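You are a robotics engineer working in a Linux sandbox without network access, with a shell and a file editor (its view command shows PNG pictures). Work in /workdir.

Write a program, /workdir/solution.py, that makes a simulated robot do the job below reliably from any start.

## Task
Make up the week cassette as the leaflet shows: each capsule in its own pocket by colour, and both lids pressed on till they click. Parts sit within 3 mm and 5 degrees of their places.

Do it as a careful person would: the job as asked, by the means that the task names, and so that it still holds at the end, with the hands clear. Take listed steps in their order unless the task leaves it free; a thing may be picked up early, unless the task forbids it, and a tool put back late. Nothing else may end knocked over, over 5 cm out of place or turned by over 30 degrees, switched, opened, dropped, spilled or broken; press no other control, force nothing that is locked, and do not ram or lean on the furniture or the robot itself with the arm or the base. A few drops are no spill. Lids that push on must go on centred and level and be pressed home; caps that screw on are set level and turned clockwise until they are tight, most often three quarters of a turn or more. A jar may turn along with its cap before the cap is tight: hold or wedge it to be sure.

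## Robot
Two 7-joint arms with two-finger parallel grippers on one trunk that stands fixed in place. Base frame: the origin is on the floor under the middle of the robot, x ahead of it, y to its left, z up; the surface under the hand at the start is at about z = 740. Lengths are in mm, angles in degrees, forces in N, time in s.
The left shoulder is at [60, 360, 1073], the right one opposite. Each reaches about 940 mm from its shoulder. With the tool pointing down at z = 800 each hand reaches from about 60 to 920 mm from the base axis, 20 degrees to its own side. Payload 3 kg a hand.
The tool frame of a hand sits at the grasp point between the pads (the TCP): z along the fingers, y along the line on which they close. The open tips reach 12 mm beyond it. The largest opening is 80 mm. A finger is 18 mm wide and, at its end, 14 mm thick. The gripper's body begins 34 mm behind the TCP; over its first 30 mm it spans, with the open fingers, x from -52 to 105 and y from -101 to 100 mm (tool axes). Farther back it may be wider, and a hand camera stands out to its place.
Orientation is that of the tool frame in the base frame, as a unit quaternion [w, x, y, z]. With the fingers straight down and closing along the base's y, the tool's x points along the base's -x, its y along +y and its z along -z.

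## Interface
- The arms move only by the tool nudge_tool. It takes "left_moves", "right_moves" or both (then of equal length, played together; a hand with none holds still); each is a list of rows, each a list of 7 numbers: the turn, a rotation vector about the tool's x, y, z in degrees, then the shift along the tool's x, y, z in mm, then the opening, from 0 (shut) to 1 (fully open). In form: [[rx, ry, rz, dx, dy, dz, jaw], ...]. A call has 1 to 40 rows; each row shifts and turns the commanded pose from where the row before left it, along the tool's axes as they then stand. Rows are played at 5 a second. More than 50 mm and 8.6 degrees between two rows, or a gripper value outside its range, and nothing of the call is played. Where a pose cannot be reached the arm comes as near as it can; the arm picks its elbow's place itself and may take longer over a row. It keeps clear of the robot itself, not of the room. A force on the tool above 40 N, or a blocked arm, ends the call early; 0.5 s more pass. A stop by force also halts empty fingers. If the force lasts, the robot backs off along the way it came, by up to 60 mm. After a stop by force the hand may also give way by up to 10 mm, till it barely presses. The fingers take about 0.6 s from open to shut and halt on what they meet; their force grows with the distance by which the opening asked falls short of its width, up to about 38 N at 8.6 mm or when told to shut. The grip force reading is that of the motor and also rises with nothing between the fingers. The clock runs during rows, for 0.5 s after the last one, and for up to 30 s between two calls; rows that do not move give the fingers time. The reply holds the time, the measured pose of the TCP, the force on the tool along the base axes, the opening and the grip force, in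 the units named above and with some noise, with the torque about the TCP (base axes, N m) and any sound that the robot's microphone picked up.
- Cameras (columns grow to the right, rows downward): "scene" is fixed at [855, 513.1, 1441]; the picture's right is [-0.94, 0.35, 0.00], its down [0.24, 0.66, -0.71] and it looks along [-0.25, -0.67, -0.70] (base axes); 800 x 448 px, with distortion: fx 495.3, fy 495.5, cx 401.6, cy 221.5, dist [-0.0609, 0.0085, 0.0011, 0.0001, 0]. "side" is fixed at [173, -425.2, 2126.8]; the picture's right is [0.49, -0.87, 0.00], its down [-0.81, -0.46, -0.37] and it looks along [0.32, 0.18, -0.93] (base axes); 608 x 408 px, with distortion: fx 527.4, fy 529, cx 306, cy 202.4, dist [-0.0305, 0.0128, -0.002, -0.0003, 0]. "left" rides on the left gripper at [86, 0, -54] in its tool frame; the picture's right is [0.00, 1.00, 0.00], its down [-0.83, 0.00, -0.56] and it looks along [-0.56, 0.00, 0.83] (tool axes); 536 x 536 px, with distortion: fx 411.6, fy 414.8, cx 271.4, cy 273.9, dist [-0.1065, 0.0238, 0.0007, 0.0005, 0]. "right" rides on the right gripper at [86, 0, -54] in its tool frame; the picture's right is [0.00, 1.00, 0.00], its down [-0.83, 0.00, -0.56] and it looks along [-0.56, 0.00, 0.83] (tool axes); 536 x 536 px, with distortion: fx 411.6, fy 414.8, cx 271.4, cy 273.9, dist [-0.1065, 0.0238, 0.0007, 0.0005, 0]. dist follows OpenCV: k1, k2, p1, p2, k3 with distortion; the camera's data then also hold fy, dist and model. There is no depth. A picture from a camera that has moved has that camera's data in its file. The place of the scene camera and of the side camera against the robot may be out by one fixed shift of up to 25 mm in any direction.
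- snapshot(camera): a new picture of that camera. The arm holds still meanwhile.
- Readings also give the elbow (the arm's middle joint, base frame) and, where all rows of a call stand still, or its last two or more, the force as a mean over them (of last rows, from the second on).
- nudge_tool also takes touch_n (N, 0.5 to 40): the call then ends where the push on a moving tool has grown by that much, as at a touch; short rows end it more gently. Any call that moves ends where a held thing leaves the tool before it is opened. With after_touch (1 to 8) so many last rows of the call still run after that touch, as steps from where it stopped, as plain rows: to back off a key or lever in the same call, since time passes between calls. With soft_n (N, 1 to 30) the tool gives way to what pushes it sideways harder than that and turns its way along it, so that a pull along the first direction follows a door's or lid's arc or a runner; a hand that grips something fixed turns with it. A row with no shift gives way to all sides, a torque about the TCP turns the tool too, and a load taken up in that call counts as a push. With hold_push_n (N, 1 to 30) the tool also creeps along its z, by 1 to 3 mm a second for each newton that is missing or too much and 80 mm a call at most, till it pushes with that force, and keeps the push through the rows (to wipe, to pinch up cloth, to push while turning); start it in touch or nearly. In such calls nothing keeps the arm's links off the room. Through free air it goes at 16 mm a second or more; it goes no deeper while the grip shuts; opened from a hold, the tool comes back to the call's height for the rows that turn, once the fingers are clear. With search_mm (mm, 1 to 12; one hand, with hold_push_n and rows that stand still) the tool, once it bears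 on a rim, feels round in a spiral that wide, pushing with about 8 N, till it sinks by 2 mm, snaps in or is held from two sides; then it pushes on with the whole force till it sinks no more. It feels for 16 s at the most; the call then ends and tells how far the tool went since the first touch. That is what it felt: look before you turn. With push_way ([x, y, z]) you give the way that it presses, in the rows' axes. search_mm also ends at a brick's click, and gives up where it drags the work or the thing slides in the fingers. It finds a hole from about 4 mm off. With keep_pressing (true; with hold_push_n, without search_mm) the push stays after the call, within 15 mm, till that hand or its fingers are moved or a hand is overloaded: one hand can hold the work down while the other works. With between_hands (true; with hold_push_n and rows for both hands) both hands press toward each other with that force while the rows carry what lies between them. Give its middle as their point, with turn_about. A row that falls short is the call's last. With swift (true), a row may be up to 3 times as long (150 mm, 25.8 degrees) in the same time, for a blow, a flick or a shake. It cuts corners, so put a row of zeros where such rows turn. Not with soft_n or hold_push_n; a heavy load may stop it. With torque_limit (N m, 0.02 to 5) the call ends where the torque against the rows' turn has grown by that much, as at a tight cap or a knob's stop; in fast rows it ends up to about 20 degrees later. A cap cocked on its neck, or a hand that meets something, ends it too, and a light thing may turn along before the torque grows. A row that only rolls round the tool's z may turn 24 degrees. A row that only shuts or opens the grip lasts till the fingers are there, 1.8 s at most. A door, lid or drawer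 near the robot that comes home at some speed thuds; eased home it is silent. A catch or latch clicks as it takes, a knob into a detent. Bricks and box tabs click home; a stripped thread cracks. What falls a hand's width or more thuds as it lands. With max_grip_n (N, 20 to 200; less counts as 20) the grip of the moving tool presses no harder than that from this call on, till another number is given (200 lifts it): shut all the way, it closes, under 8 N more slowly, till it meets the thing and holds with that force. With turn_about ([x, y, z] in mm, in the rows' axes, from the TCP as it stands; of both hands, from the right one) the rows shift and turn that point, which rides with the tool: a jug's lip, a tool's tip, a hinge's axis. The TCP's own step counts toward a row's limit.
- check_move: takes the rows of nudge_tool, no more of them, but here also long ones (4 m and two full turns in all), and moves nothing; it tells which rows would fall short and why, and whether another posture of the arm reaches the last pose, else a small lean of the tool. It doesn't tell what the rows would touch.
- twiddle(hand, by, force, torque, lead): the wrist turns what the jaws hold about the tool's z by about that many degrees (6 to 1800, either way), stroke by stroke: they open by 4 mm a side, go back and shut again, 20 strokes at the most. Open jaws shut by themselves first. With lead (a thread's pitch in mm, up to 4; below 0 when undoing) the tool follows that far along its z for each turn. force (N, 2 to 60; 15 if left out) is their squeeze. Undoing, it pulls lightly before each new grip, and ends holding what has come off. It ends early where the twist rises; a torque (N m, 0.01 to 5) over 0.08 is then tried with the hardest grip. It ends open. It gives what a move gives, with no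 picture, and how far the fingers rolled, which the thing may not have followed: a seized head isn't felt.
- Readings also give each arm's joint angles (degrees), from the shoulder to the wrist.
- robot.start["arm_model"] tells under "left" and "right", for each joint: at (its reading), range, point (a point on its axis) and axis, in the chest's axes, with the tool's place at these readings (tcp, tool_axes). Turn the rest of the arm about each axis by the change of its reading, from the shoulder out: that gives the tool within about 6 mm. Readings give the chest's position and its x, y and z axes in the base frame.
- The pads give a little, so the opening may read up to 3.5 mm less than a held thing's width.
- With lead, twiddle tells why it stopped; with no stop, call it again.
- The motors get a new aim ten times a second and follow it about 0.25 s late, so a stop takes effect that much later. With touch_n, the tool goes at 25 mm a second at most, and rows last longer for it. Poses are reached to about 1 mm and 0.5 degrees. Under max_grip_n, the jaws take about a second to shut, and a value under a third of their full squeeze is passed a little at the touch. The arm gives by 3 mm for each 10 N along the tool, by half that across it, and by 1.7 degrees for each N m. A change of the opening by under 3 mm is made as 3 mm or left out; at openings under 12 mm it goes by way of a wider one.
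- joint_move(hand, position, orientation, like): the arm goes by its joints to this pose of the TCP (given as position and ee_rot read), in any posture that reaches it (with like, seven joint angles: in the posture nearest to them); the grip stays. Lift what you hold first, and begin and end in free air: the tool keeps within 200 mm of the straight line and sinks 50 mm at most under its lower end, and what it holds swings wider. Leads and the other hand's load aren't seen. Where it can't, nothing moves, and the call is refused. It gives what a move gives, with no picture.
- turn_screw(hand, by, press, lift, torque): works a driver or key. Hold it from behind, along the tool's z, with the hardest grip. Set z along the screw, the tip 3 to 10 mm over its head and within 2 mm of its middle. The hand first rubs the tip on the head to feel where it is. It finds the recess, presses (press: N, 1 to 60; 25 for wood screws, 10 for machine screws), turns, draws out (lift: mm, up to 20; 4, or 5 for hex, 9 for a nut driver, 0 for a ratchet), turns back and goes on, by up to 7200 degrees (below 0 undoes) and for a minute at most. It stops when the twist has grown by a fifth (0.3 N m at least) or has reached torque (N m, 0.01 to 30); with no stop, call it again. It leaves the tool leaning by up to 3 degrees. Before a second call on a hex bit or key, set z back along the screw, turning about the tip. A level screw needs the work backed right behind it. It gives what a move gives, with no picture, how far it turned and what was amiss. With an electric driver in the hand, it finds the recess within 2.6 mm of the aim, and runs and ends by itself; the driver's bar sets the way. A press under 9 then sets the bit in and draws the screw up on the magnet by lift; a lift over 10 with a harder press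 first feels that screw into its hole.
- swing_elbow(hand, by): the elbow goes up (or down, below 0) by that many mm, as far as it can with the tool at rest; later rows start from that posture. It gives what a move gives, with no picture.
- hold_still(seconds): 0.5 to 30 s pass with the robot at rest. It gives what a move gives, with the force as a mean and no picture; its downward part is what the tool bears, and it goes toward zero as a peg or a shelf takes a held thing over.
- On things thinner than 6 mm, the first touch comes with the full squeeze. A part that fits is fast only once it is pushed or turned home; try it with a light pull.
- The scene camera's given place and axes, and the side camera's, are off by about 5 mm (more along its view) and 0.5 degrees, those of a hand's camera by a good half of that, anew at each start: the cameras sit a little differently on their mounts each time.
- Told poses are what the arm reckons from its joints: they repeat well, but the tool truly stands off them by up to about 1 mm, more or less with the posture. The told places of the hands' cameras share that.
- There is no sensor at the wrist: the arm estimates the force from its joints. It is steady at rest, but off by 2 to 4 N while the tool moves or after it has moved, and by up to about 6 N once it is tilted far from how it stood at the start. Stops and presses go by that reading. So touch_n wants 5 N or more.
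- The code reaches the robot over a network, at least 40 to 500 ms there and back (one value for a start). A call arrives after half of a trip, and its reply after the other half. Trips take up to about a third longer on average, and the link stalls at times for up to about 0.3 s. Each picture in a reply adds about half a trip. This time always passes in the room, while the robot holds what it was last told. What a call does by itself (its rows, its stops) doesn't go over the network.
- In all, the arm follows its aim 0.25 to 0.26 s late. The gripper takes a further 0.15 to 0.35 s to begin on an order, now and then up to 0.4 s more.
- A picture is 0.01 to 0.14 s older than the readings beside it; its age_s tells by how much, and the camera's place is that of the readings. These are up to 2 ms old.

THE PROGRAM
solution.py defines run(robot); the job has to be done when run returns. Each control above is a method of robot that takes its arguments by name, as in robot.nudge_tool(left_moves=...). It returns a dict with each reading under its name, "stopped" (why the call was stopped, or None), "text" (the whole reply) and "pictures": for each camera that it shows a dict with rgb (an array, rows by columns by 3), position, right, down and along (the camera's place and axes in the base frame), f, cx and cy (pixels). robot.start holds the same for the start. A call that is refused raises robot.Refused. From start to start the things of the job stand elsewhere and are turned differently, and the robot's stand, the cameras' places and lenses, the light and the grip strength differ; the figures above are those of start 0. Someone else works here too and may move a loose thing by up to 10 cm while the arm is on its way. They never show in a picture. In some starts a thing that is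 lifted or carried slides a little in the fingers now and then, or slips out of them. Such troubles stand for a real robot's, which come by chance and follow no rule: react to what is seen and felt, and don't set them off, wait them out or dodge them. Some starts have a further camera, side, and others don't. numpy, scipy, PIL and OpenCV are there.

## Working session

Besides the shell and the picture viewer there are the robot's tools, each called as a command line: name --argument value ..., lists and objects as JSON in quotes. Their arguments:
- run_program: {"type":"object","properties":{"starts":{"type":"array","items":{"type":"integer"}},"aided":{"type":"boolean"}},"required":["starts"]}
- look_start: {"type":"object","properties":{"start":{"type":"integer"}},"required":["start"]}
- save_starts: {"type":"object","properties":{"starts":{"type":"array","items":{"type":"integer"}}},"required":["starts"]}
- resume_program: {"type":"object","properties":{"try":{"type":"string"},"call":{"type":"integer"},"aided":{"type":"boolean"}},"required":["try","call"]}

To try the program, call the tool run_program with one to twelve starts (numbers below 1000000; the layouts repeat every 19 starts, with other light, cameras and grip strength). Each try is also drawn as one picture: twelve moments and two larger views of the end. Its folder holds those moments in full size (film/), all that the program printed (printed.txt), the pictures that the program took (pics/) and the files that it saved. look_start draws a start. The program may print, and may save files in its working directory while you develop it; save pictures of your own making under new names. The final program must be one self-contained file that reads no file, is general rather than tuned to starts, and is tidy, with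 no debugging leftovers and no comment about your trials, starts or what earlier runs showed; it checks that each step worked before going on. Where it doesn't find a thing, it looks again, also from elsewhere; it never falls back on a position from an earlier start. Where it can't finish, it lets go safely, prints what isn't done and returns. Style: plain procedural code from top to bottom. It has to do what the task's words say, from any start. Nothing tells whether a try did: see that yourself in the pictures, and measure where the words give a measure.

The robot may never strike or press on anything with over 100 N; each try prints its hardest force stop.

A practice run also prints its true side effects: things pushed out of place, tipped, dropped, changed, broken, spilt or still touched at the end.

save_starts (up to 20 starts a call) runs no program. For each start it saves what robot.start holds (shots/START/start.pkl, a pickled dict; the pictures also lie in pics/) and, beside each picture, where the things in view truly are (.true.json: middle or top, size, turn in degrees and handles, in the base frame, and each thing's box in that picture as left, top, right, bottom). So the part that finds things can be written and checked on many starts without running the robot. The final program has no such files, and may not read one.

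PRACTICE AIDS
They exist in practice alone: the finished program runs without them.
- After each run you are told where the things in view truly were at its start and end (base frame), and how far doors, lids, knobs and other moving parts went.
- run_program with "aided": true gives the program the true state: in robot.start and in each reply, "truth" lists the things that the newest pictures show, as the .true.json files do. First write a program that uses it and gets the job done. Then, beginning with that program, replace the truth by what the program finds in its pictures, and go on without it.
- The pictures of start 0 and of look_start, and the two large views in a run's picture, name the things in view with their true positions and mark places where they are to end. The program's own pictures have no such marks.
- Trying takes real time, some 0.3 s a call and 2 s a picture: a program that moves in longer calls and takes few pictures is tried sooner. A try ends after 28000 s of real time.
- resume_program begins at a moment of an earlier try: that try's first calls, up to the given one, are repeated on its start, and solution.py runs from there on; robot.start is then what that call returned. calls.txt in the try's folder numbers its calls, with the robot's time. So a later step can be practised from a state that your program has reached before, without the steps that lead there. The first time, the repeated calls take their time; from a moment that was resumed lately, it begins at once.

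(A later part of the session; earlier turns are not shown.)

run_program --starts '[120,121,122,123,124,125,126,127,128,129]' --aided true

```text
start 120: the program ran to its end; ended at 1246 s after 719 calls; force stops 0; side effects: none; picture: runs/043_start120/film.png
truly, at the start (base frame, mm): week cassette middle [665.0, -183.0, 747.0], turned -152.0 degrees; morning strip middle [463.0, -428.0, 749.0], turned -100.0 degrees; moringa capsule middle [547.0, 136.0, 745.0], turned 38.0 degrees; beetroot capsule middle [752.0, 111.0, 749.0], turned -24.0 degrees; moringa capsule middle [503.0, -53.0, 745.0], turned -100.0 degrees; beetroot capsule middle [727.0, 28.0, 749.0], turned 102.0 degrees; moringa capsule middle [545.0, -53.0, 745.0], turned -40.0 degrees; calcium capsule middle [795.0, 108.0, 749.0], turned 137.0 degrees; calcium capsule middle [805.0, 50.0, 749.0], turned 7.0 degrees; evening strip middle [674.0, -458.0, 753.0], turned -103.0 degrees; black seed capsule middle [685.0, 150.0, 749.0], turned -7.0 degrees; calcium capsule middle [786.0, 172.0, 749.0], turned -125.0 degrees; black seed capsule middle [685.0, 100.0, 749.0], turned -7.0 degrees; beetroot capsule middle [745.0, 150.0, 749.0], turned -7.0 degrees; black seed capsule middle [685.0, 50.0, 749.0], turned -7.0 degrees; moringa capsule middle [606.0, 146.0, 749.0], turned -168.0 degrees
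truly, at the end (base frame, mm): week cassette middle [667.0, -183.0, 747.0], turned -152.0 degrees; morning strip middle [684.0, -208.0, 755.0], turned -152.0 degrees; moringa capsule middle [699.0, -200.0, 758.0], turned 117.0 degrees; beetroot capsule middle [682.0, -210.0, 758.0], turned -62.0 degrees; moringa capsule middle [738.0, -179.0, 758.0], turned -63.0 degrees; beetroot capsule middle [720.0, -188.0, 758.0], turned 118.0 degrees; moringa capsule middle [614.0, -176.0, 758.0], turned -62.0 degrees; calcium capsule middle [622.0, -240.0, 758.0], turned 122.0 degrees; calcium capsule middle [691.0, -135.0, 758.0], turned -63.0 degrees; evening strip middle [657.0, -154.0, 755.0], turned -152.0 degrees; black seed capsule middle [672.0, -145.0, 758.0], turned -62.0 degrees; calcium capsule middle [642.0, -232.0, 758.0], turned -60.0 degrees; black seed capsule middle [633.0, -166.0, 758.0], turned 118.0 degrees; beetroot capsule middle [653.0, -155.0, 758.0], turned -61.0 degrees; black seed capsule middle [596.0, -188.0, 758.0], turned 119.0 degrees; moringa capsule middle [660.0, -220.0, 758.0], turned -63.0 degrees
The cassette is made up and both lids have clicked.

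start 121: the program ran to its end; ended at 1490 s after 869 calls; force stops 0; side effects: none; picture: runs/043_start121/film.png
truly, at the start (base frame, mm): week cassette middle [676.0, -114.0, 747.0], turned 159.0 degrees; morning strip middle [450.0, -265.0, 749.0], turned 119.0 degrees; moringa capsule middle [603.0, 214.0, 749.0], turned 102.0 degrees; beetroot capsule middle [698.0, 224.0, 749.0], turned 11.0 degrees; moringa capsule middle [556.0, 179.0, 749.0], turned 114.0 degrees; beetroot capsule middle [715.0, 187.0, 749.0], turned 45.0 degrees; moringa capsule middle [606.0, 74.0, 749.0], turned 88.0 degrees; calcium capsule middle [757.0, 228.0, 749.0], turned -3.0 degrees; calcium capsule middle [785.0, 194.0, 749.0], turned -155.0 degrees; evening strip middle [649.0, -376.0, 753.0], turned -90.0 degrees; black seed capsule middle [643.0, 253.0, 749.0], turned 154.0 degrees; calcium capsule middle [754.0, 278.0, 749.0], turned 4.0 degrees; black seed capsule middle [638.0, 220.0, 749.0], turned -3.0 degrees; beetroot capsule middle [690.0, 311.0, 749.0], turned -166.0 degrees; black seed capsule middle [658.0, 152.0, 749.0], turned -41.0 degrees; moringa capsule middle [452.0, 305.0, 745.0], turned 158.0 degrees
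truly, at the end (base frame, mm): week cassette middle [677.0, -115.0, 747.0], turned 159.0 degrees; morning strip middle [671.0, -146.0, 755.0], turned 159.0 degrees; moringa capsule middle [647.0, -137.0, 758.0], turned 69.0 degrees; beetroot capsule middle [665.0, -145.0, 758.0], turned -111.0 degrees; moringa capsule middle [649.0, -71.0, 758.0], turned 69.0 degrees; beetroot capsule middle [707.0, -160.0, 758.0], turned 69.0 degrees; moringa capsule middle [728.0, -168.0, 758.0], turned 69.0 degrees; calcium capsule middle [626.0, -128.0, 758.0], turned -110.0 degrees; calcium capsule middle [730.0, -103.0, 758.0], turned 69.0 degrees; evening strip middle [692.0, -89.0, 755.0], turned 159.0 degrees; black seed capsule middle [667.0, -79.0, 758.0], turned 68.0 degrees; calcium capsule middle [606.0, -121.0, 758.0], turned -111.0 degrees; black seed capsule middle [627.0, -63.0, 758.0], turned -111.0 degrees; beetroot capsule middle [689.0, -87.0, 758.0], turned 70.0 degrees; black seed capsule middle [709.0, -95.0, 758.0], turned -110.0 degrees; moringa capsule middle [687.0, -151.0, 758.0], turned 70.0 degrees
The cassette is made up and both lids have clicked.

start 122: the program ran to its end; ended at 1250 s after 652 calls; force stops 0; side effects: none; picture: runs/043_start122/film.png
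truly, at the start (base frame, mm): week cassette middle [600.0, -214.0, 747.0], turned 176.0 degrees; morning strip middle [550.0, -454.0, 753.0], turned -98.0 degrees; moringa capsule middle [559.0, 145.0, 749.0], turned 125.0 degrees; beetroot capsule middle [695.0, 150.0, 749.0], turned 7.0 degrees; moringa capsule middle [465.0, 19.0, 745.0], turned -69.0 degrees; beetroot capsule middle [695.0, 100.0, 749.0], turned 7.0 degrees; moringa capsule middle [508.0, -10.0, 745.0], turned 85.0 degrees; calcium capsule middle [721.0, 125.0, 749.0], turned 178.0 degrees; calcium capsule middle [755.0, 100.0, 749.0], turned 7.0 degrees; evening strip middle [618.0, -464.0, 753.0], turned -98.0 degrees; black seed capsule middle [625.0, 243.0, 749.0], turned 147.0 degrees; calcium capsule middle [779.0, 244.0, 750.0], turned -73.0 degrees; black seed capsule middle [623.0, 175.0, 749.0], turned -130.0 degrees; beetroot capsule middle [695.0, 200.0, 749.0], turned -7.0 degrees; black seed capsule middle [635.0, 100.0, 749.0], turned -7.0 degrees; moringa capsule middle [552.0, 244.0, 750.0], turned 73.0 degrees
truly, at the end (base frame, mm): week cassette middle [602.0, -215.0, 747.0], turned 176.0 degrees; morning strip middle [604.0, -245.0, 755.0], turned 176.0 degrees; moringa capsule middle [622.0, -245.0, 758.0], turned 86.0 degrees; beetroot capsule middle [603.0, -184.0, 758.0], turned -94.0 degrees; moringa capsule middle [666.0, -251.0, 758.0], turned -95.0 degrees; beetroot capsule middle [645.0, -249.0, 758.0], turned 86.0 degrees; moringa capsule middle [578.0, -242.0, 758.0], turned 86.0 degrees; calcium capsule middle [557.0, -243.0, 758.0], turned 86.0 degrees; calcium capsule middle [535.0, -239.0, 758.0], turned -94.0 degrees; evening strip middle [607.0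, -186.0, 755.0], turned 176.0 degrees; black seed capsule middle [537.0, -181.0, 758.0], turned 87.0 degrees; black seed capsule middle [580.0, -185.0, 758.0], turned -93.0 degrees; beetroot capsule middle [601.0, -246.0, 758.0], turned -94.0 degrees; black seed capsule middle [625.0, -188.0, 758.0], turned -94.0 degrees; moringa capsule middle [558.0, -183.0, 758.0], turned 86.0 degrees; black seed capsule middle [668.0, -188.0, 758.0], turned 88.0 degrees
The cassette is made up and both lids have clicked.

start 123: the program ran to its end; ended at 1551 s after 824 calls; force stops 0; side effects: none; picture: runs/043_start123/film.png
truly, at the start (base frame, mm): week cassette middle [616.0, -265.0, 747.0], turned -92.0 degrees; morning strip middle [594.0, -558.0, 753.0], turned -92.0 degrees; moringa capsule middle [484.0, 97.0, 745.0], turned -78.0 degrees; beetroot capsule middle [695.0, 100.0, 749.0], turned 7.0 degrees; moringa capsule middle [558.0, 34.0, 749.0], turned 146.0 degrees; beetroot capsule middle [701.0, 63.0, 749.0], turned 164.0 degrees; moringa capsule middle [567.0, -44.0, 749.0], turned 172.0 degrees; calcium capsule middle [776.0, 122.0, 749.0], turned -160.0 degrees; calcium capsule middle [757.0, 28.0, 749.0], turned 121.0 degrees; evening strip middle [650.0, -569.0, 753.0], turned -89.0 degrees; black seed capsule middle [627.0, 217.0, 745.0], turned -2.0 degrees; calcium capsule middle [753.0, 193.0, 749.0], turned 37.0 degrees; black seed capsule middle [670.0, 156.0, 749.0], turned 143.0 degrees; beetroot capsule middle [699.0, 199.0, 749.0], turned 166.0 degrees; black seed capsule middle [612.0, 41.0, 749.0], turned -168.0 degrees; moringa capsule middle [437.0, 127.0, 745.0], turned 151.0 degrees
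truly, at the end (base frame, mm): week cassette middle [616.0, -266.0, 747.0], turned -91.0 degrees; morning strip middle [647.0, -262.0, 755.0], turned -92.0 degrees; moringa capsule middle [647.0, -200.0, 758.0], turned 178.0 degrees; beetroot capsule middle [648.0, -267.0, 758.0], turned -2.0 degrees; moringa capsule middle [645.0, -288.0, 758.0], turned -2.0 degrees; beetroot capsule middle [647.0, -223.0, 758.0], turned -2.0 degrees; moringa capsule middle [585.0, -309.0, 758.0], turned 179.0 degrees; calcium capsule middle [646.0, -333.0, 758.0], turned -2.0 degrees; calcium capsule middle [646.0, -310.0, 758.0], turned 178.0 degrees; evening strip middle [587.0, -262.0, 755.0], turned -91.0 degrees; black seed capsule middle [586.0, -333.0, 758.0], turned 178.0 degrees; calcium capsule middle [588.0, -223.0, 758.0], turned -2.0 degrees; black seed capsule middle [585.0, -287.0, 758.0], turned -1.0 degrees; beetroot capsule middle [587.0, -266.0, 758.0], turned -2.0 degrees; black seed capsule middle [588.0, -199.0, 758.0], turned 179.0 degrees; moringa capsule middle [648.0, -244.0, 758.0], turned -2.0 degrees
The cassette is made up and both lids have clicked.

start 124: the program ran to its end; ended at 1299 s after 820 calls; force stops 0; side effects: none; picture: runs/043_start124/film.png
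truly, at the start (base frame, mm): week cassette middle [608.0, -145.0, 747.0], turned 179.0 degrees; morning strip middle [574.0, -487.0, 753.0], turned -84.0 degrees; moringa capsule middle [582.0, 179.0, 749.0], turned -1.0 degrees; beetroot capsule middle [702.0, 177.0, 749.0], turned 6.0 degrees; moringa capsule middle [563.0, 146.0, 749.0], turned 148.0 degrees; beetroot capsule middle [699.0, 117.0, 749.0], turned -119.0 degrees; moringa capsule middle [580.0, 35.0, 750.0], turned 111.0 degrees; calcium capsule middle [744.0, 183.0, 749.0], turned -138.0 degrees; calcium capsule middle [771.0, 115.0, 749.0], turned 95.0 degrees; evening strip middle [639.0, -455.0, 753.0], turned -86.0 degrees; black seed capsule middle [661.0, 244.0, 749.0], turned -34.0 degrees; calcium capsule middle [738.0, 270.0, 749.0], turned -67.0 degrees; black seed capsule middle [642.0, 178.0, 749.0], turned -8.0 degrees; beetroot capsule middle [703.0, 227.0, 749.0], turned -8.0 degrees; black seed capsule middle [633.0, 144.0, 749.0], turned 33.0 degrees; moringa capsule middle [460.0, 216.0, 745.0], turned 173.0 degrees
truly, at the end (base frame, mm): week cassette middle [608.0, -145.0, 747.0], turned 180.0 degrees; morning strip middle [611.0, -175.0, 755.0], turned 180.0 degrees; moringa capsule middle [629.0, -174.0, 758.0], turned -90.0 degrees; beetroot capsule middle [609.0, -115.0, 758.0], turned -90.0 degrees; moringa capsule middle [565.0, -114.0, 758.0], turned 89.0 degrees; beetroot capsule middle [607.0, -175.0, 758.0], turned -91.0 degrees; moringa capsule middle [585.0, -175.0, 758.0], turned 90.0 degrees; calcium capsule middle [564.0, -174.0, 758.0], turned -90.0 degrees; calcium capsule middle [542.0, -174.0, 758.0], turned 90.0 degrees; evening strip middle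 [612.0, -116.0, 755.0], turned 180.0 degrees; black seed capsule middle [630.0, -117.0, 758.0], turned -88.0 degrees; calcium capsule middle [652.0, -116.0, 758.0], turned -89.0 degrees; black seed capsule middle [587.0, -114.0, 758.0], turned -90.0 degrees; beetroot capsule middle [652.0, -175.0, 758.0], turned -90.0 degrees; black seed capsule middle [542.0, -116.0, 758.0], turned 90.0 degrees; moringa capsule middle [674.0, -177.0, 758.0], turned 91.0 degrees
The cassette is made up and both lids have clicked.

start 125: the program ran to its end; ended at 1529 s after 840 calls; force stops 0; side effects: none; picture: runs/043_start125/film.png
truly, at the start (base frame, mm): week cassette middle [694.0, -202.0, 747.0], turned -102.0 degrees; morning strip middle [623.0, -484.0, 753.0], turned -91.0 degrees; moringa capsule middle [620.0, 97.0, 749.0], turned 85.0 degrees; beetroot capsule middle [764.0, 80.0, 749.0], turned -145.0 degrees; moringa capsule middle [567.0, 34.0, 745.0], turned 100.0 degrees; beetroot capsule middle [751.0, 40.0, 749.0], turned 8.0 degrees; moringa capsule middle [651.0, 7.0, 749.0], turned -99.0 degrees; calcium capsule middle [801.0, 102.0, 749.0], turned -124.0 degrees; calcium capsule middle [810.0, 56.0, 749.0], turned 70.0 degrees; evening strip middle [681.0, -463.0, 753.0], turned -92.0 degrees; black seed capsule middle [690.0, 139.0, 749.0], turned -6.0 degrees; calcium capsule middle [810.0, 140.0, 749.0], turned 1.0 degrees; black seed capsule middle [671.0, 88.0, 749.0], turned 6.0 degrees; beetroot capsule middle [743.0, 184.0, 749.0], turned -54.0 degrees; black seed capsule middle [710.0, 29.0, 749.0], turned 5.0 degrees; moringa capsule middle [600.0, 167.0, 749.0], turned -131.0 degrees
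truly, at the end (base frame, mm): week cassette middle [693.0, -202.0, 747.0], turned -102.0 degrees; morning strip middle [723.0, -204.0, 755.0], turned -102.0 degrees; moringa capsule middle [727.0, -188.0, 758.0], turned 168.0 degrees; beetroot capsule middle [721.0, -208.0, 758.0], turned 168.0 degrees; moringa capsule middle [656.0, -237.0, 758.0], turned -12.0 degrees; beetroot capsule middle [733.0, -165.0, 758.0], turned -12.0 degrees; moringa capsule middle [736.0, -144.0, 758.0], turned 169.0 degrees; calcium capsule middle [708.0, -273.0, 758.0], turned 167.0 degrees; calcium capsule middle [673.0, -151.0, 758.0], turned 168.0 degrees; evening strip middle [664.0, -191.0, 755.0], turned -102.0 degrees; black seed capsule middle [651.0, -259.0, 758.0], turned -12.0 degrees; calcium capsule middle [713.0, -251.0, 758.0], turned 168.0 degrees; black seed capsule middle [658.0, -216.0, 758.0], turned -12.0 degrees; beetroot capsule middle [663.0, -195.0, 758.0], turned -12.0 degrees; black seed capsule middle [667.0, -173.0, 758.0], turned -13.0 degrees; moringa capsule middle [718.0, -230.0, 758.0], turned 174.0 degrees
The cassette is made up and both lids have clicked.

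start 126: the program ran to its end; ended at 1332 s after 796 calls; force stops 0; side effects: none; picture: runs/043_start126/film.png
truly, at the start (base frame, mm): week cassette middle [621.0, -258.0, 747.0], turned 14.0 degrees; morning strip middle [568.0, -591.0, 753.0], turned -85.0 degrees; moringa capsule middle [589.0, 35.0, 749.0], turned -91.0 degrees; beetroot capsule middle [695.0, 50.0, 749.0], turned 7.0 degrees; moringa capsule middle [430.0, -50.0, 745.0], turned 39.0 degrees; beetroot capsule middle [701.0, -29.0, 749.0], turned 100.0 degrees; moringa capsule middle [481.0, -76.0, 745.0], turned -134.0 degrees; calcium capsule middle [766.0, 65.0, 749.0], turned 129.0 degrees; calcium capsule middle [766.0, -27.0, 749.0], turned 167.0 degrees; evening strip middle [636.0, -584.0, 753.0], turned -85.0 degrees; black seed capsule middle [668.0, 140.0, 749.0], turned -55.0 degrees; calcium capsule middle [725.0, 141.0, 749.0], turned -105.0 degrees; black seed capsule middle [617.0, 48.0, 749.0], turned 92.0 degrees; beetroot capsule middle [695.0, 100.0, 749.0], turned -7.0 degrees; black seed capsule middle [641.0, 12.0, 749.0], turned -167.0 degrees; moringa capsule middle [552.0, 95.0, 749.0], turned -38.0 degrees
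truly, at the end (base frame, mm): week cassette middle [622.0, -259.0, 747.0], turned 14.0 degrees; morning strip middle [611.0, -230.0, 755.0], turned 14.0 degrees; moringa capsule middle [672.0, -276.0, 758.0], turned -76.0 degrees; beetroot capsule middle [614.0, -230.0, 758.0], turned 104.0 degrees; beetroot capsule middle [573.0, -241.0, 758.0], turned 104.0 degrees; calcium capsule middle [679.0, -214.0, 758.0], turned 105.0 degrees; calcium capsule middle [658.0, -219.0, 758.0], turned -76.0 degrees; evening strip middle [626.0, -288.0, 755.0], turned 14.0 degrees; black seed capsule middle [693.0, -272.0, 758.0], turned -76.0 degrees; calcium capsule middle [586.0, -298.0, 758.0], turned -76.0 degrees; black seed capsule middle [652.0, -281.0, 758.0], turned 104.0 degrees; beetroot capsule middle [630.0, -288.0, 758.0], turned 104.0 degrees; black seed capsule middle [608.0, -291.0, 758.0], turned -76.0 degrees; moringa capsule middle [635.0, -226.0, 758.0], turned -76.0 degrees; black seed capsule middle [566.0, -302.0, 758.0], turned 104.0 degrees; strip lid middle [615.0, -229.0, 768.0], turned -166.0 degrees
The cassette is made up and both lids have clicked.

start 127: the program ran to its end; ended at 981 s after 569 calls; force stops 0; side effects: none; picture: runs/043_start127/film.png
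truly, at the start (base frame, mm): week cassette middle [608.0, -149.0, 747.0], turned -30.0 degrees; morning strip middle [548.0, -434.0, 753.0], turned -95.0 degrees; moringa capsule middle [472.0, 144.0, 745.0], turned -20.0 degrees; beetroot capsule middle [695.0, 150.0, 749.0], turned 7.0 degrees; moringa capsule middle [575.0, 100.0, 749.0], turned 0.0 degrees; beetroot capsule middle [715.0, 69.0, 749.0], turned -138.0 degrees; moringa capsule middle [579.0, 8.0, 749.0], turned 164.0 degrees; calcium capsule middle [755.0, 150.0, 749.0], turned -7.0 degrees; calcium capsule middle [766.0, 29.0, 749.0], turned -90.0 degrees; evening strip middle [616.0, -440.0, 753.0], turned -95.0 degrees; black seed capsule middle [611.0, 234.0, 749.0], turned 34.0 degrees; calcium capsule middle [755.0, 200.0, 749.0], turned 0.0 degrees; black seed capsule middle [635.0, 150.0, 749.0], turned -7.0 degrees; beetroot capsule middle [669.0, 185.0, 749.0], turned -28.0 degrees; black seed capsule middle [614.0, 112.0, 749.0], turned -175.0 degrees; moringa capsule middle [506.0, 214.0, 745.0], turned 125.0 degrees
truly, at the end (base frame, mm): week cassette middle [608.0, -148.0, 747.0], turned -30.0 degrees; morning strip middle [618.0, -120.0, 755.0], turned -30.0 degrees; moringa capsule middle [565.0, -90.0, 758.0], turned -120.0 degrees; beetroot capsule middle [591.0, -175.0, 758.0], turned -120.0 degrees; moringa capsule middle [602.0, -113.0, 758.0], turned -119.0 degrees; beetroot capsule middle [624.0, -121.0, 758.0], turned -120.0 degrees; moringa capsule middle [630.0, -198.0, 758.0], turned 59.0 degrees; calcium capsule middle [662.0, -143.0, 758.0], turned -120.0 degrees; calcium capsule middle [553.0, -154.0, 758.0], turned -120.0 degrees; evening strip middle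 [588.0, -173.0, 755.0], turned -30.0 degrees; black seed capsule middle [649.0, -206.0, 758.0], turned 59.0 degrees; calcium capsule middle [678.0, -156.0, 758.0], turned -121.0 degrees; black seed capsule middle [534.0, -142.0, 758.0], turned -120.0 degrees; beetroot capsule middle [583.0, -102.0, 758.0], turned -120.0 degrees; black seed capsule middle [573.0, -165.0, 758.0], turned 59.0 degrees; moringa capsule middle [641.0, -134.0, 758.0], turned 58.0 degrees
The cassette is made up and both lids have clicked.

start 128: the program ran to its end; ended at 1812 s after 974 calls; force stops 0; side effects: none; picture: runs/043_start128/film.png
truly, at the start (base frame, mm): week cassette middle [753.0, -87.0, 747.0], turned 148.0 degrees; morning strip middle [457.0, -398.0, 749.0], turned -69.0 degrees; moringa capsule middle [531.0, 186.0, 745.0], turned -78.0 degrees; beetroot capsule middle [745.0, 200.0, 749.0], turned 7.0 degrees; moringa capsule middle [494.0, 78.0, 745.0], turned -130.0 degrees; beetroot capsule middle [783.0, 116.0, 749.0], turned -143.0 degrees; moringa capsule middle [625.0, 100.0, 749.0], turned 0.0 degrees; calcium capsule middle [825.0, 214.0, 749.0], turned 91.0 degrees; calcium capsule middle [805.0, 150.0, 749.0], turned 7.0 degrees; evening strip middle [689.0, -384.0, 753.0], turned -93.0 degrees; black seed capsule middle [690.0, 230.0, 749.0], turned -6.0 degrees; calcium capsule middle [805.0, 250.0, 749.0], turned 0.0 degrees; black seed capsule middle [685.0, 200.0, 749.0], turned -7.0 degrees; beetroot capsule middle [763.0, 289.0, 749.0], turned -23.0 degrees; black seed capsule middle [665.0, 167.0, 749.0], turned 98.0 degrees; moringa capsule middle [536.0, 252.0, 745.0], turned -117.0 degrees
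truly, at the end (base frame, mm): week cassette middle [753.0, -89.0, 747.0], turned 148.0 degrees; morning strip middle [740.0, -116.0, 755.0], turned 148.0 degrees; moringa capsule middle [717.0, -103.0, 758.0], turned -121.0 degrees; beetroot capsule middle [773.0, -136.0, 758.0], turned -122.0 degrees; moringa capsule middle [792.0, -151.0, 758.0], turned -122.0 degrees; beetroot capsule middle [736.0, -115.0, 758.0], turned -125.0 degrees; moringa capsule middle [755.0, -127.0, 758.0], turned 57.0 degrees; calcium capsule middle [805.0, -88.0, 758.0], turned 58.0 degrees; calcium capsule middle [680.0, -80.0, 758.0], turned -123.0 degrees; evening strip middle [772.0, -66.0, 755.0], turned 148.0 degrees; black seed capsule middle [749.0, -53.0, 758.0], turned -124.0 degrees; calcium capsule middle [698.0, -91.0, 758.0], turned -122.0 degrees; black seed capsule middle [714.0, -29.0, 758.0], turned -122.0 degrees; beetroot capsule middle [770.0, -64.0, 758.0], turned -122.0 degrees; black seed capsule middle [825.0, -101.0, 758.0], turned 58.0 degrees; moringa capsule middle [732.0, -41.0, 758.0], turned -122.0 degrees
The cassette is made up and both lids have clicked.

start 129: the program ran to its end; ended at 1670 s after 932 calls; force stops 0; side effects: none; picture: runs/043_start129/film.png
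truly, at the start (base frame, mm): week cassette middle [695.0, -74.0, 747.0], turned -34.0 degrees; morning strip middle [598.0, -330.0, 753.0], turned -97.0 degrees; moringa capsule middle [607.0, 222.0, 749.0], turned -126.0 degrees; beetroot capsule middle [760.0, 219.0, 749.0], turned 6.0 degrees; moringa capsule middle [605.0, 137.0, 749.0], turned -30.0 degrees; beetroot capsule middle [759.0, 169.0, 749.0], turned 6.0 degrees; moringa capsule middle [552.0, 101.0, 745.0], turned 127.0 degrees; calcium capsule middle [820.0, 218.0, 749.0], turned -8.0 degrees; calcium capsule middle [811.0, 141.0, 749.0], turned -100.0 degrees; evening strip middle [666.0, -339.0, 753.0], turned -97.0 degrees; black seed capsule middle [701.0, 270.0, 749.0], turned -8.0 degrees; calcium capsule middle [831.0, 257.0, 749.0], turned 36.0 degrees; black seed capsule middle [700.0, 220.0, 749.0], turned -8.0 degrees; beetroot capsule middle [755.0, 246.0, 749.0], turned -168.0 degrees; black seed capsule middle [699.0, 170.0, 749.0], turned -8.0 degrees; moringa capsule middle [553.0, 235.0, 745.0], turned -63.0 degrees
truly, at the end (base frame, mm): week cassette middle [696.0, -74.0, 747.0], turned -35.0 degrees; morning strip middle [709.0, -47.0, 755.0], turned -35.0 degrees; moringa capsule middle [714.0, -124.0, 758.0], turned 55.0 degrees; beetroot capsule middle [711.0, -50.0, 758.0], turned -125.0 degrees; moringa capsule middle [731.0, -62.0, 758.0], turned -124.0 degrees; beetroot capsule middle [675.0, -24.0, 758.0], turned -125.0 degrees; moringa capsule middle [658.0, -12.0, 758.0], turned 54.0 degrees; calcium capsule middle [749.0, -75.0, 758.0], turned -125.0 degrees; calcium capsule middle [643.0, -74.0, 758.0], turned -127.0 degrees; evening strip middle [676.0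, -96.0, 755.0], turned -35.0 degrees; black seed capsule middle [625.0, -61.0, 758.0], turned -125.0 degrees; calcium capsule middle [766.0, -88.0, 758.0], turned -126.0 degrees; black seed capsule middle [661.0, -87.0, 758.0], turned -125.0 degrees; beetroot capsule middle [679.0, -98.0, 758.0], turned 55.0 degrees; black seed capsule middle [697.0, -111.0, 758.0], turned -125.0 degrees; moringa capsule middle [695.0, -37.0, 758.0], turned -124.0 degrees
The cassette is made up and both lids have clicked.
```

```bash
cd /workdir; ls runs | tail -15; python3 tmp/ev.py runs/043_* 2>&1 | cut -c1-250 | tail -40
```

```text
042_start115
042_start116
042_start117
042_start118
042_start119
043_start120
043_start121
043_start122
043_start123
043_start124
043_start125
043_start126
043_start127
043_start128
043_start129
043_start120 13 capsules, worst 1.9 mm 4 deg  ; mishaps 5 strokes 2 snaps 2 real slips 2 fake 3
043_start121 13 capsules, worst 2.4 mm 1 deg  ; mishaps 6 strokes 1 snaps 2 real slips 2 fake 4
043_start122 13 capsules, worst 2.6 mm 1 deg  ; mishaps 3 strokes 4 snaps 2 real slips 0 fake 3
043_start123 13 capsules, worst 2.1 mm 1 deg  ; mishaps 5 strokes 2 snaps 2 real slips 0 fake 4
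043_start124 13 capsules, worst 2.0 mm 2 deg  ; mishaps 5 strokes 1 snaps 2 real slips 0 fake 5
043_start125 13 capsules, worst 2.3 mm 6 deg CAPSULE moringa capsule morning4 [0.2 0.3] z758 skew 6 ; mishaps 4 strokes 2 snaps 2 real slips 1 fake 3
043_start126 13 capsules, worst 2.4 mm 1 deg  ; mishaps 6 strokes 2 snaps 2 real slips 0 fake 6
043_start127 13 capsules, worst 2.8 mm 2 deg  ; mishaps 2 strokes 1 snaps 2 real slips 0 fake 2
043_start128 13 capsules, worst 2.5 mm 3 deg  ; mishaps 7 strokes 4 snaps 2 real slips 0 fake 5
043_start129 13 capsules, worst 2.3 mm 2 deg  ; mishaps 7 strokes 1 snaps 2 real slips 0 fake 4
```

```bash
cd /workdir; wc -l src/*.py
```

```text
   42 src/a_head.py
   63 src/b_geom.py
  148 src/c_view.py
  112 src/d_models.py
  360 src/e_search.py
  187 src/f_arms.py
  195 src/g_survey.py
  378 src/h_parts.py
  385 src/i_caps.py
   52 src/j_run.py
   47 src/z_debug.py
 1969 total
```

```bash
cd /workdir; grep -n "JOLT" runs/043_start125/log.txt | cut -c1-250 | head -20; sed -n '/=== lids/,$p' runs/043_start125/log.txt | cut -c1-200 | grep -vE "skew|cassette \(|^stopped|^settle|^capsules|^parts" | sed -E 's/( +#[0-9]+){3,}/ #../' | head -80
```

```text
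311:lowered (-0.9 -0.3 2.3 y-0.0 l0.2,-0.3) [1.1, 1.8, 1.8] JOLT M4:1>6
=== lids 912.2
   #109 part (761.4 -487.8 748.2 y89.3 l1.6,-0.4) 1.03 T[724 -204 755 y-102 t0]
   #110 part (760.3 -489.1 751.1 y88.6 l0.3,0.5) 0.98 T[724 -204 755 y-102 t0]
grasp (-0.1 0.4 0.7 y-0.1 l0.1,0.0)
   #111 held (0.1 0.0 -15.6 y0.0 l0.0,-0.0) 0.99 (0.2 -0.1 -15.6 y0.0 l0.0,0.1) 0.99
FAKE SLIP lid (710.3 -261.6 805.3 y78.2 l0.1,-0.3) 0.0
SET ASIDE (530.0 -120.0 747.5 y0.0 l0.0,0.0)
MISHAP
 #.. lids 0.94(831.6 -491.3 750.7 y89.1 l0.7,2.0) 0.88(693.8 -327.4 761.1 y75.2 l6.7,-0.9)
   #121 part (831.3 -489.8 748.4 y89.2 l1.4,-0.6) 1.01 T[724 -204 755 y-102 t0]
   #122 part (830.4 -490.9 751.3 y88.6 l0.2,-0.1) 0.99 T[724 -204 755 y-102 t0]
   #123 part (693.0 -326.8 760.4 y75.6 l5.1,-1.0) 1.03 T[724 -204 755 y-102 t0]
   #124 part (693.5 -326.9 761.9 y75.4 l6.5,-1.4) 1.07 T[724 -204 755 y-102 t0]
confirmed (830.4 -490.9 751.3 y88.6 l0.2,-0.1) (693.5 -326.9 761.9 y75.4 l6.5,-1.4)
   #125 part (693.2 -326.7 760.9 y75.5 l6.8,-2.7) 0.91 T[724 -204 755 y-102 t0]
   #126 part (693.1 -327.0 761.2 y75.4 l6.9,-1.9) 1.06 T[724 -204 755 y-102 t0]
grasp (-0.3 -0.1 0.5 y0.2 l-0.0,-0.2)
SET ASIDE (530.0 -120.0 747.5 y0.0 l0.0,0.0)
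FAKE SLIP lid (529.5 -119.9 811.1 y-0.1 l0.3,-0.2) 0.0
MISHAP
 #.. lids 0.96(832.2 -492.4 749.9 y88.9 l0.4,2.3) 0.76(570.5 -170.0 754.8 y31.7 l-0.6,-2.3)
   #136 part (830.9 -489.7 748.7 y89.2 l1.4,-0.4) 1.05 T[723 -204 755 y-102 t0]
   #137 part (830.4 -489.7 750.7 y88.7 l0.1,0.4) 1.05 T[723 -204 755 y-102 t0]
   #138 part (571.6 -169.2 755.3 y31.0 l-2.7,-6.4) 0.89 T[664 -192 755 y-102 t0]
   #139 part (571.9 -169.0 754.9 y30.8 l-0.7,-6.6) 0.98 T[664 -192 755 y-102 t0]
confirmed (830.4 -489.7 750.7 y88.7 l0.1,0.4) (571.9 -169.0 754.9 y30.8 l-0.7,-6.6)
   #140 part (571.4 -169.1 755.5 y31.0 l-2.9,-6.4) 0.92 T[664 -192 755 y-102 t0]
   #141 part (571.8 -169.1 755.2 y31.0 l-0.1,-6.0) 0.99 T[664 -192 755 y-102 t0]
grasp (-0.2 -0.2 0.8 y0.2 l-0.3,-0.2)
SET ASIDE (530.0 -120.0 747.5 y0.0 l0.0,0.0)
  stroke right (-0.2 0.3 -0.8 y0.2 l0.4,0.0) -0.9 [-0.2, 0.1, 1.5] -> -0.7 [1.1, 6.7, 2.9]
  stroke right (-0.0 0.2 -1.0 y-0.0 l-0.0,0.1) -1.0 [0.5, -0.3, 0.8] -> -1.0 [-0.1, 5.3, 5.2]
   #158 part (529.7 -119.6 749.1 y-0.3 l1.9,-2.2) 0.9 T[664 -193 755 y-102 t0]
   #159 part (530.1 -119.4 748.1 y-0.0 l1.0,-0.1) 0.91 T[664 -193 755 y-102 t0]
grasp (-0.2 0.4 -0.0 y0.1 l0.1,-0.2)
   #160 held (0.1 0.0 -14.9 y0.0 l0.0,0.2) 0.83 (-0.0 -0.1 -15.6 y0.1 l-0.1,-0.6) 0.81
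   #161 held (0.1 0.0 -14.9 y0.0 l0.0,0.2) 0.68 (-0.2 -0.2 -19.7 y-0.2 l0.0,-2.0) 0.94
   #162 held (-0.2 -0.2 -19.7 y-0.2 l0.0,-2.0) 0.83 (-0.2 -0.1 -20.3 y0.7 l0.0,0.5) 0.93
strip under lid (-0.7 -0.1 -0.1 y-0.1 l0.0,0.0) 
lowered (-0.8 -0.4 2.4 y-0.0 l-0.3,-0.1) [-0.4, -0.2, 1.6] 
lowered (-0.9 -0.3 2.3 y-0.0 l0.2,-0.3) [1.1, 1.8, 1.8] JOLT M4:1>6
lowered (-0.2 -0.4 2.3 y-0.1 l0.2,0.2) [0.2, -0.7, 2.3] 
lowered (-0.3 -0.9 2.4 y-0.1 l0.0,0.2) [1.4, 0.3, 0.5] 
heard snap
pressed 9.5 1.6 [-2.4, -0.2, 15.7] 
eased 1.5 [0.5, -0.5, 2.9] 
opened 
   #163 part (831.8 -486.9 746.9 y89.1 l1.1,-1.0) 1.06 T[723 -204 755 y-102 t0]
   #164 part (830.5 -490.7 750.8 y88.6 l0.4,0.4) 1.02 T[723 -204 755 y-102 t0]
grasp (0.4 0.1 -0.0 y0.2 l-0.4,0.1)
   #165 held (-0.3 0.0 -14.9 y0.0 l0.0,-0.1) 0.93 (-0.6 -0.1 -14.9 y-0.3 l0.0,0.3) 0.93
off goal right (650.8 -249.5 805.0 y77.9 l-0.1,0.0) (790.0 -407.9 805.5 y82.7 l-0.3,0.2) [7.9, 53.4, -15.3, 78.6, 15.7, 50.2, -94.3]
SET ASIDE (530.0 -120.0 747.5 y0.0 l0.0,0.0)
MISHAP
 #.. lids 1.04(819.3 -455.0 746.6 y86.2 l0.2,0.8) 0.82(724.7 -206.4 761.4 y78.0 l-1.7,-8.4)
   #175 part (815.2 -455.2 748.7 y86.6 l1.5,-0.5) 1.04 T[723 -204 755 y-102 t0]
   #176 part (814.8 -454.6 750.5 y86.1 l0.1,0.3) 1.03 T[723 -204 755 y-102 t0]
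confirmed (814.8 -454.6 750.5 y86.1 l0.1,0.3)
   #184 part (816.2 -452.6 747.3 y86.5 l0.9,-1.0) 1.12 T[723 -204 755 y-102 t0]
   #185 part (815.5 -452.8 748.8 y86.5 l0.8,-1.7) 1.01 T[723 -204 755 y-102 t0]
grasp (0.0 0.4 0.6 y0.2 l0.0,0.1)
   #186 held (-0.0 0.0 -15.5 y0.0 l0.0,-0.1) 0.69 (-3.3 0.1 -13.1 y-0.5 l0.5,0.8) 0.97
   #187 held (-3.3 0.1 -13.1 y-0.5 l0.5,0.8) 0.98 (-3.4 -0.3 -13.8 y-0.6 l0.4,0.2) 0.93
   #188 held (-3.3 0.1 -13.1 y-0.5 l0.5,0.8) 1.0 (-3.6 -0.3 -14.5 y-0.0 l0.7,-0.3) 0.89
strip under lid (-0.2 -0.0 0.1 y0.1 l0.0,-0.0) 
lowered (-0.3 -0.9 0.4 y0.0 l-0.2,-0.0) [-0.8, 0.7, 0.9] 
heard snap
pressed 9.5 1.1 [-6.1, -2.1, 21.1] 
eased 1.0 [0.7, -0.8, 3.7] 
opened 
   #189 final lid morning (1.1 -0.5 3.5 y-0.4 l0.8,-0.6) 0.77
   #190 final lid evening (0.6 -0.5 3.3 y-0.3 l0.5,-0.7) 0.75
CONTORTED [51.0, 7.7, -69.5, 134.6, 10.6, 43.0, -26.0]
now [-15.1, 2.8, -3.3, 134.8, 0.2, 42.3, -18.3] None
```

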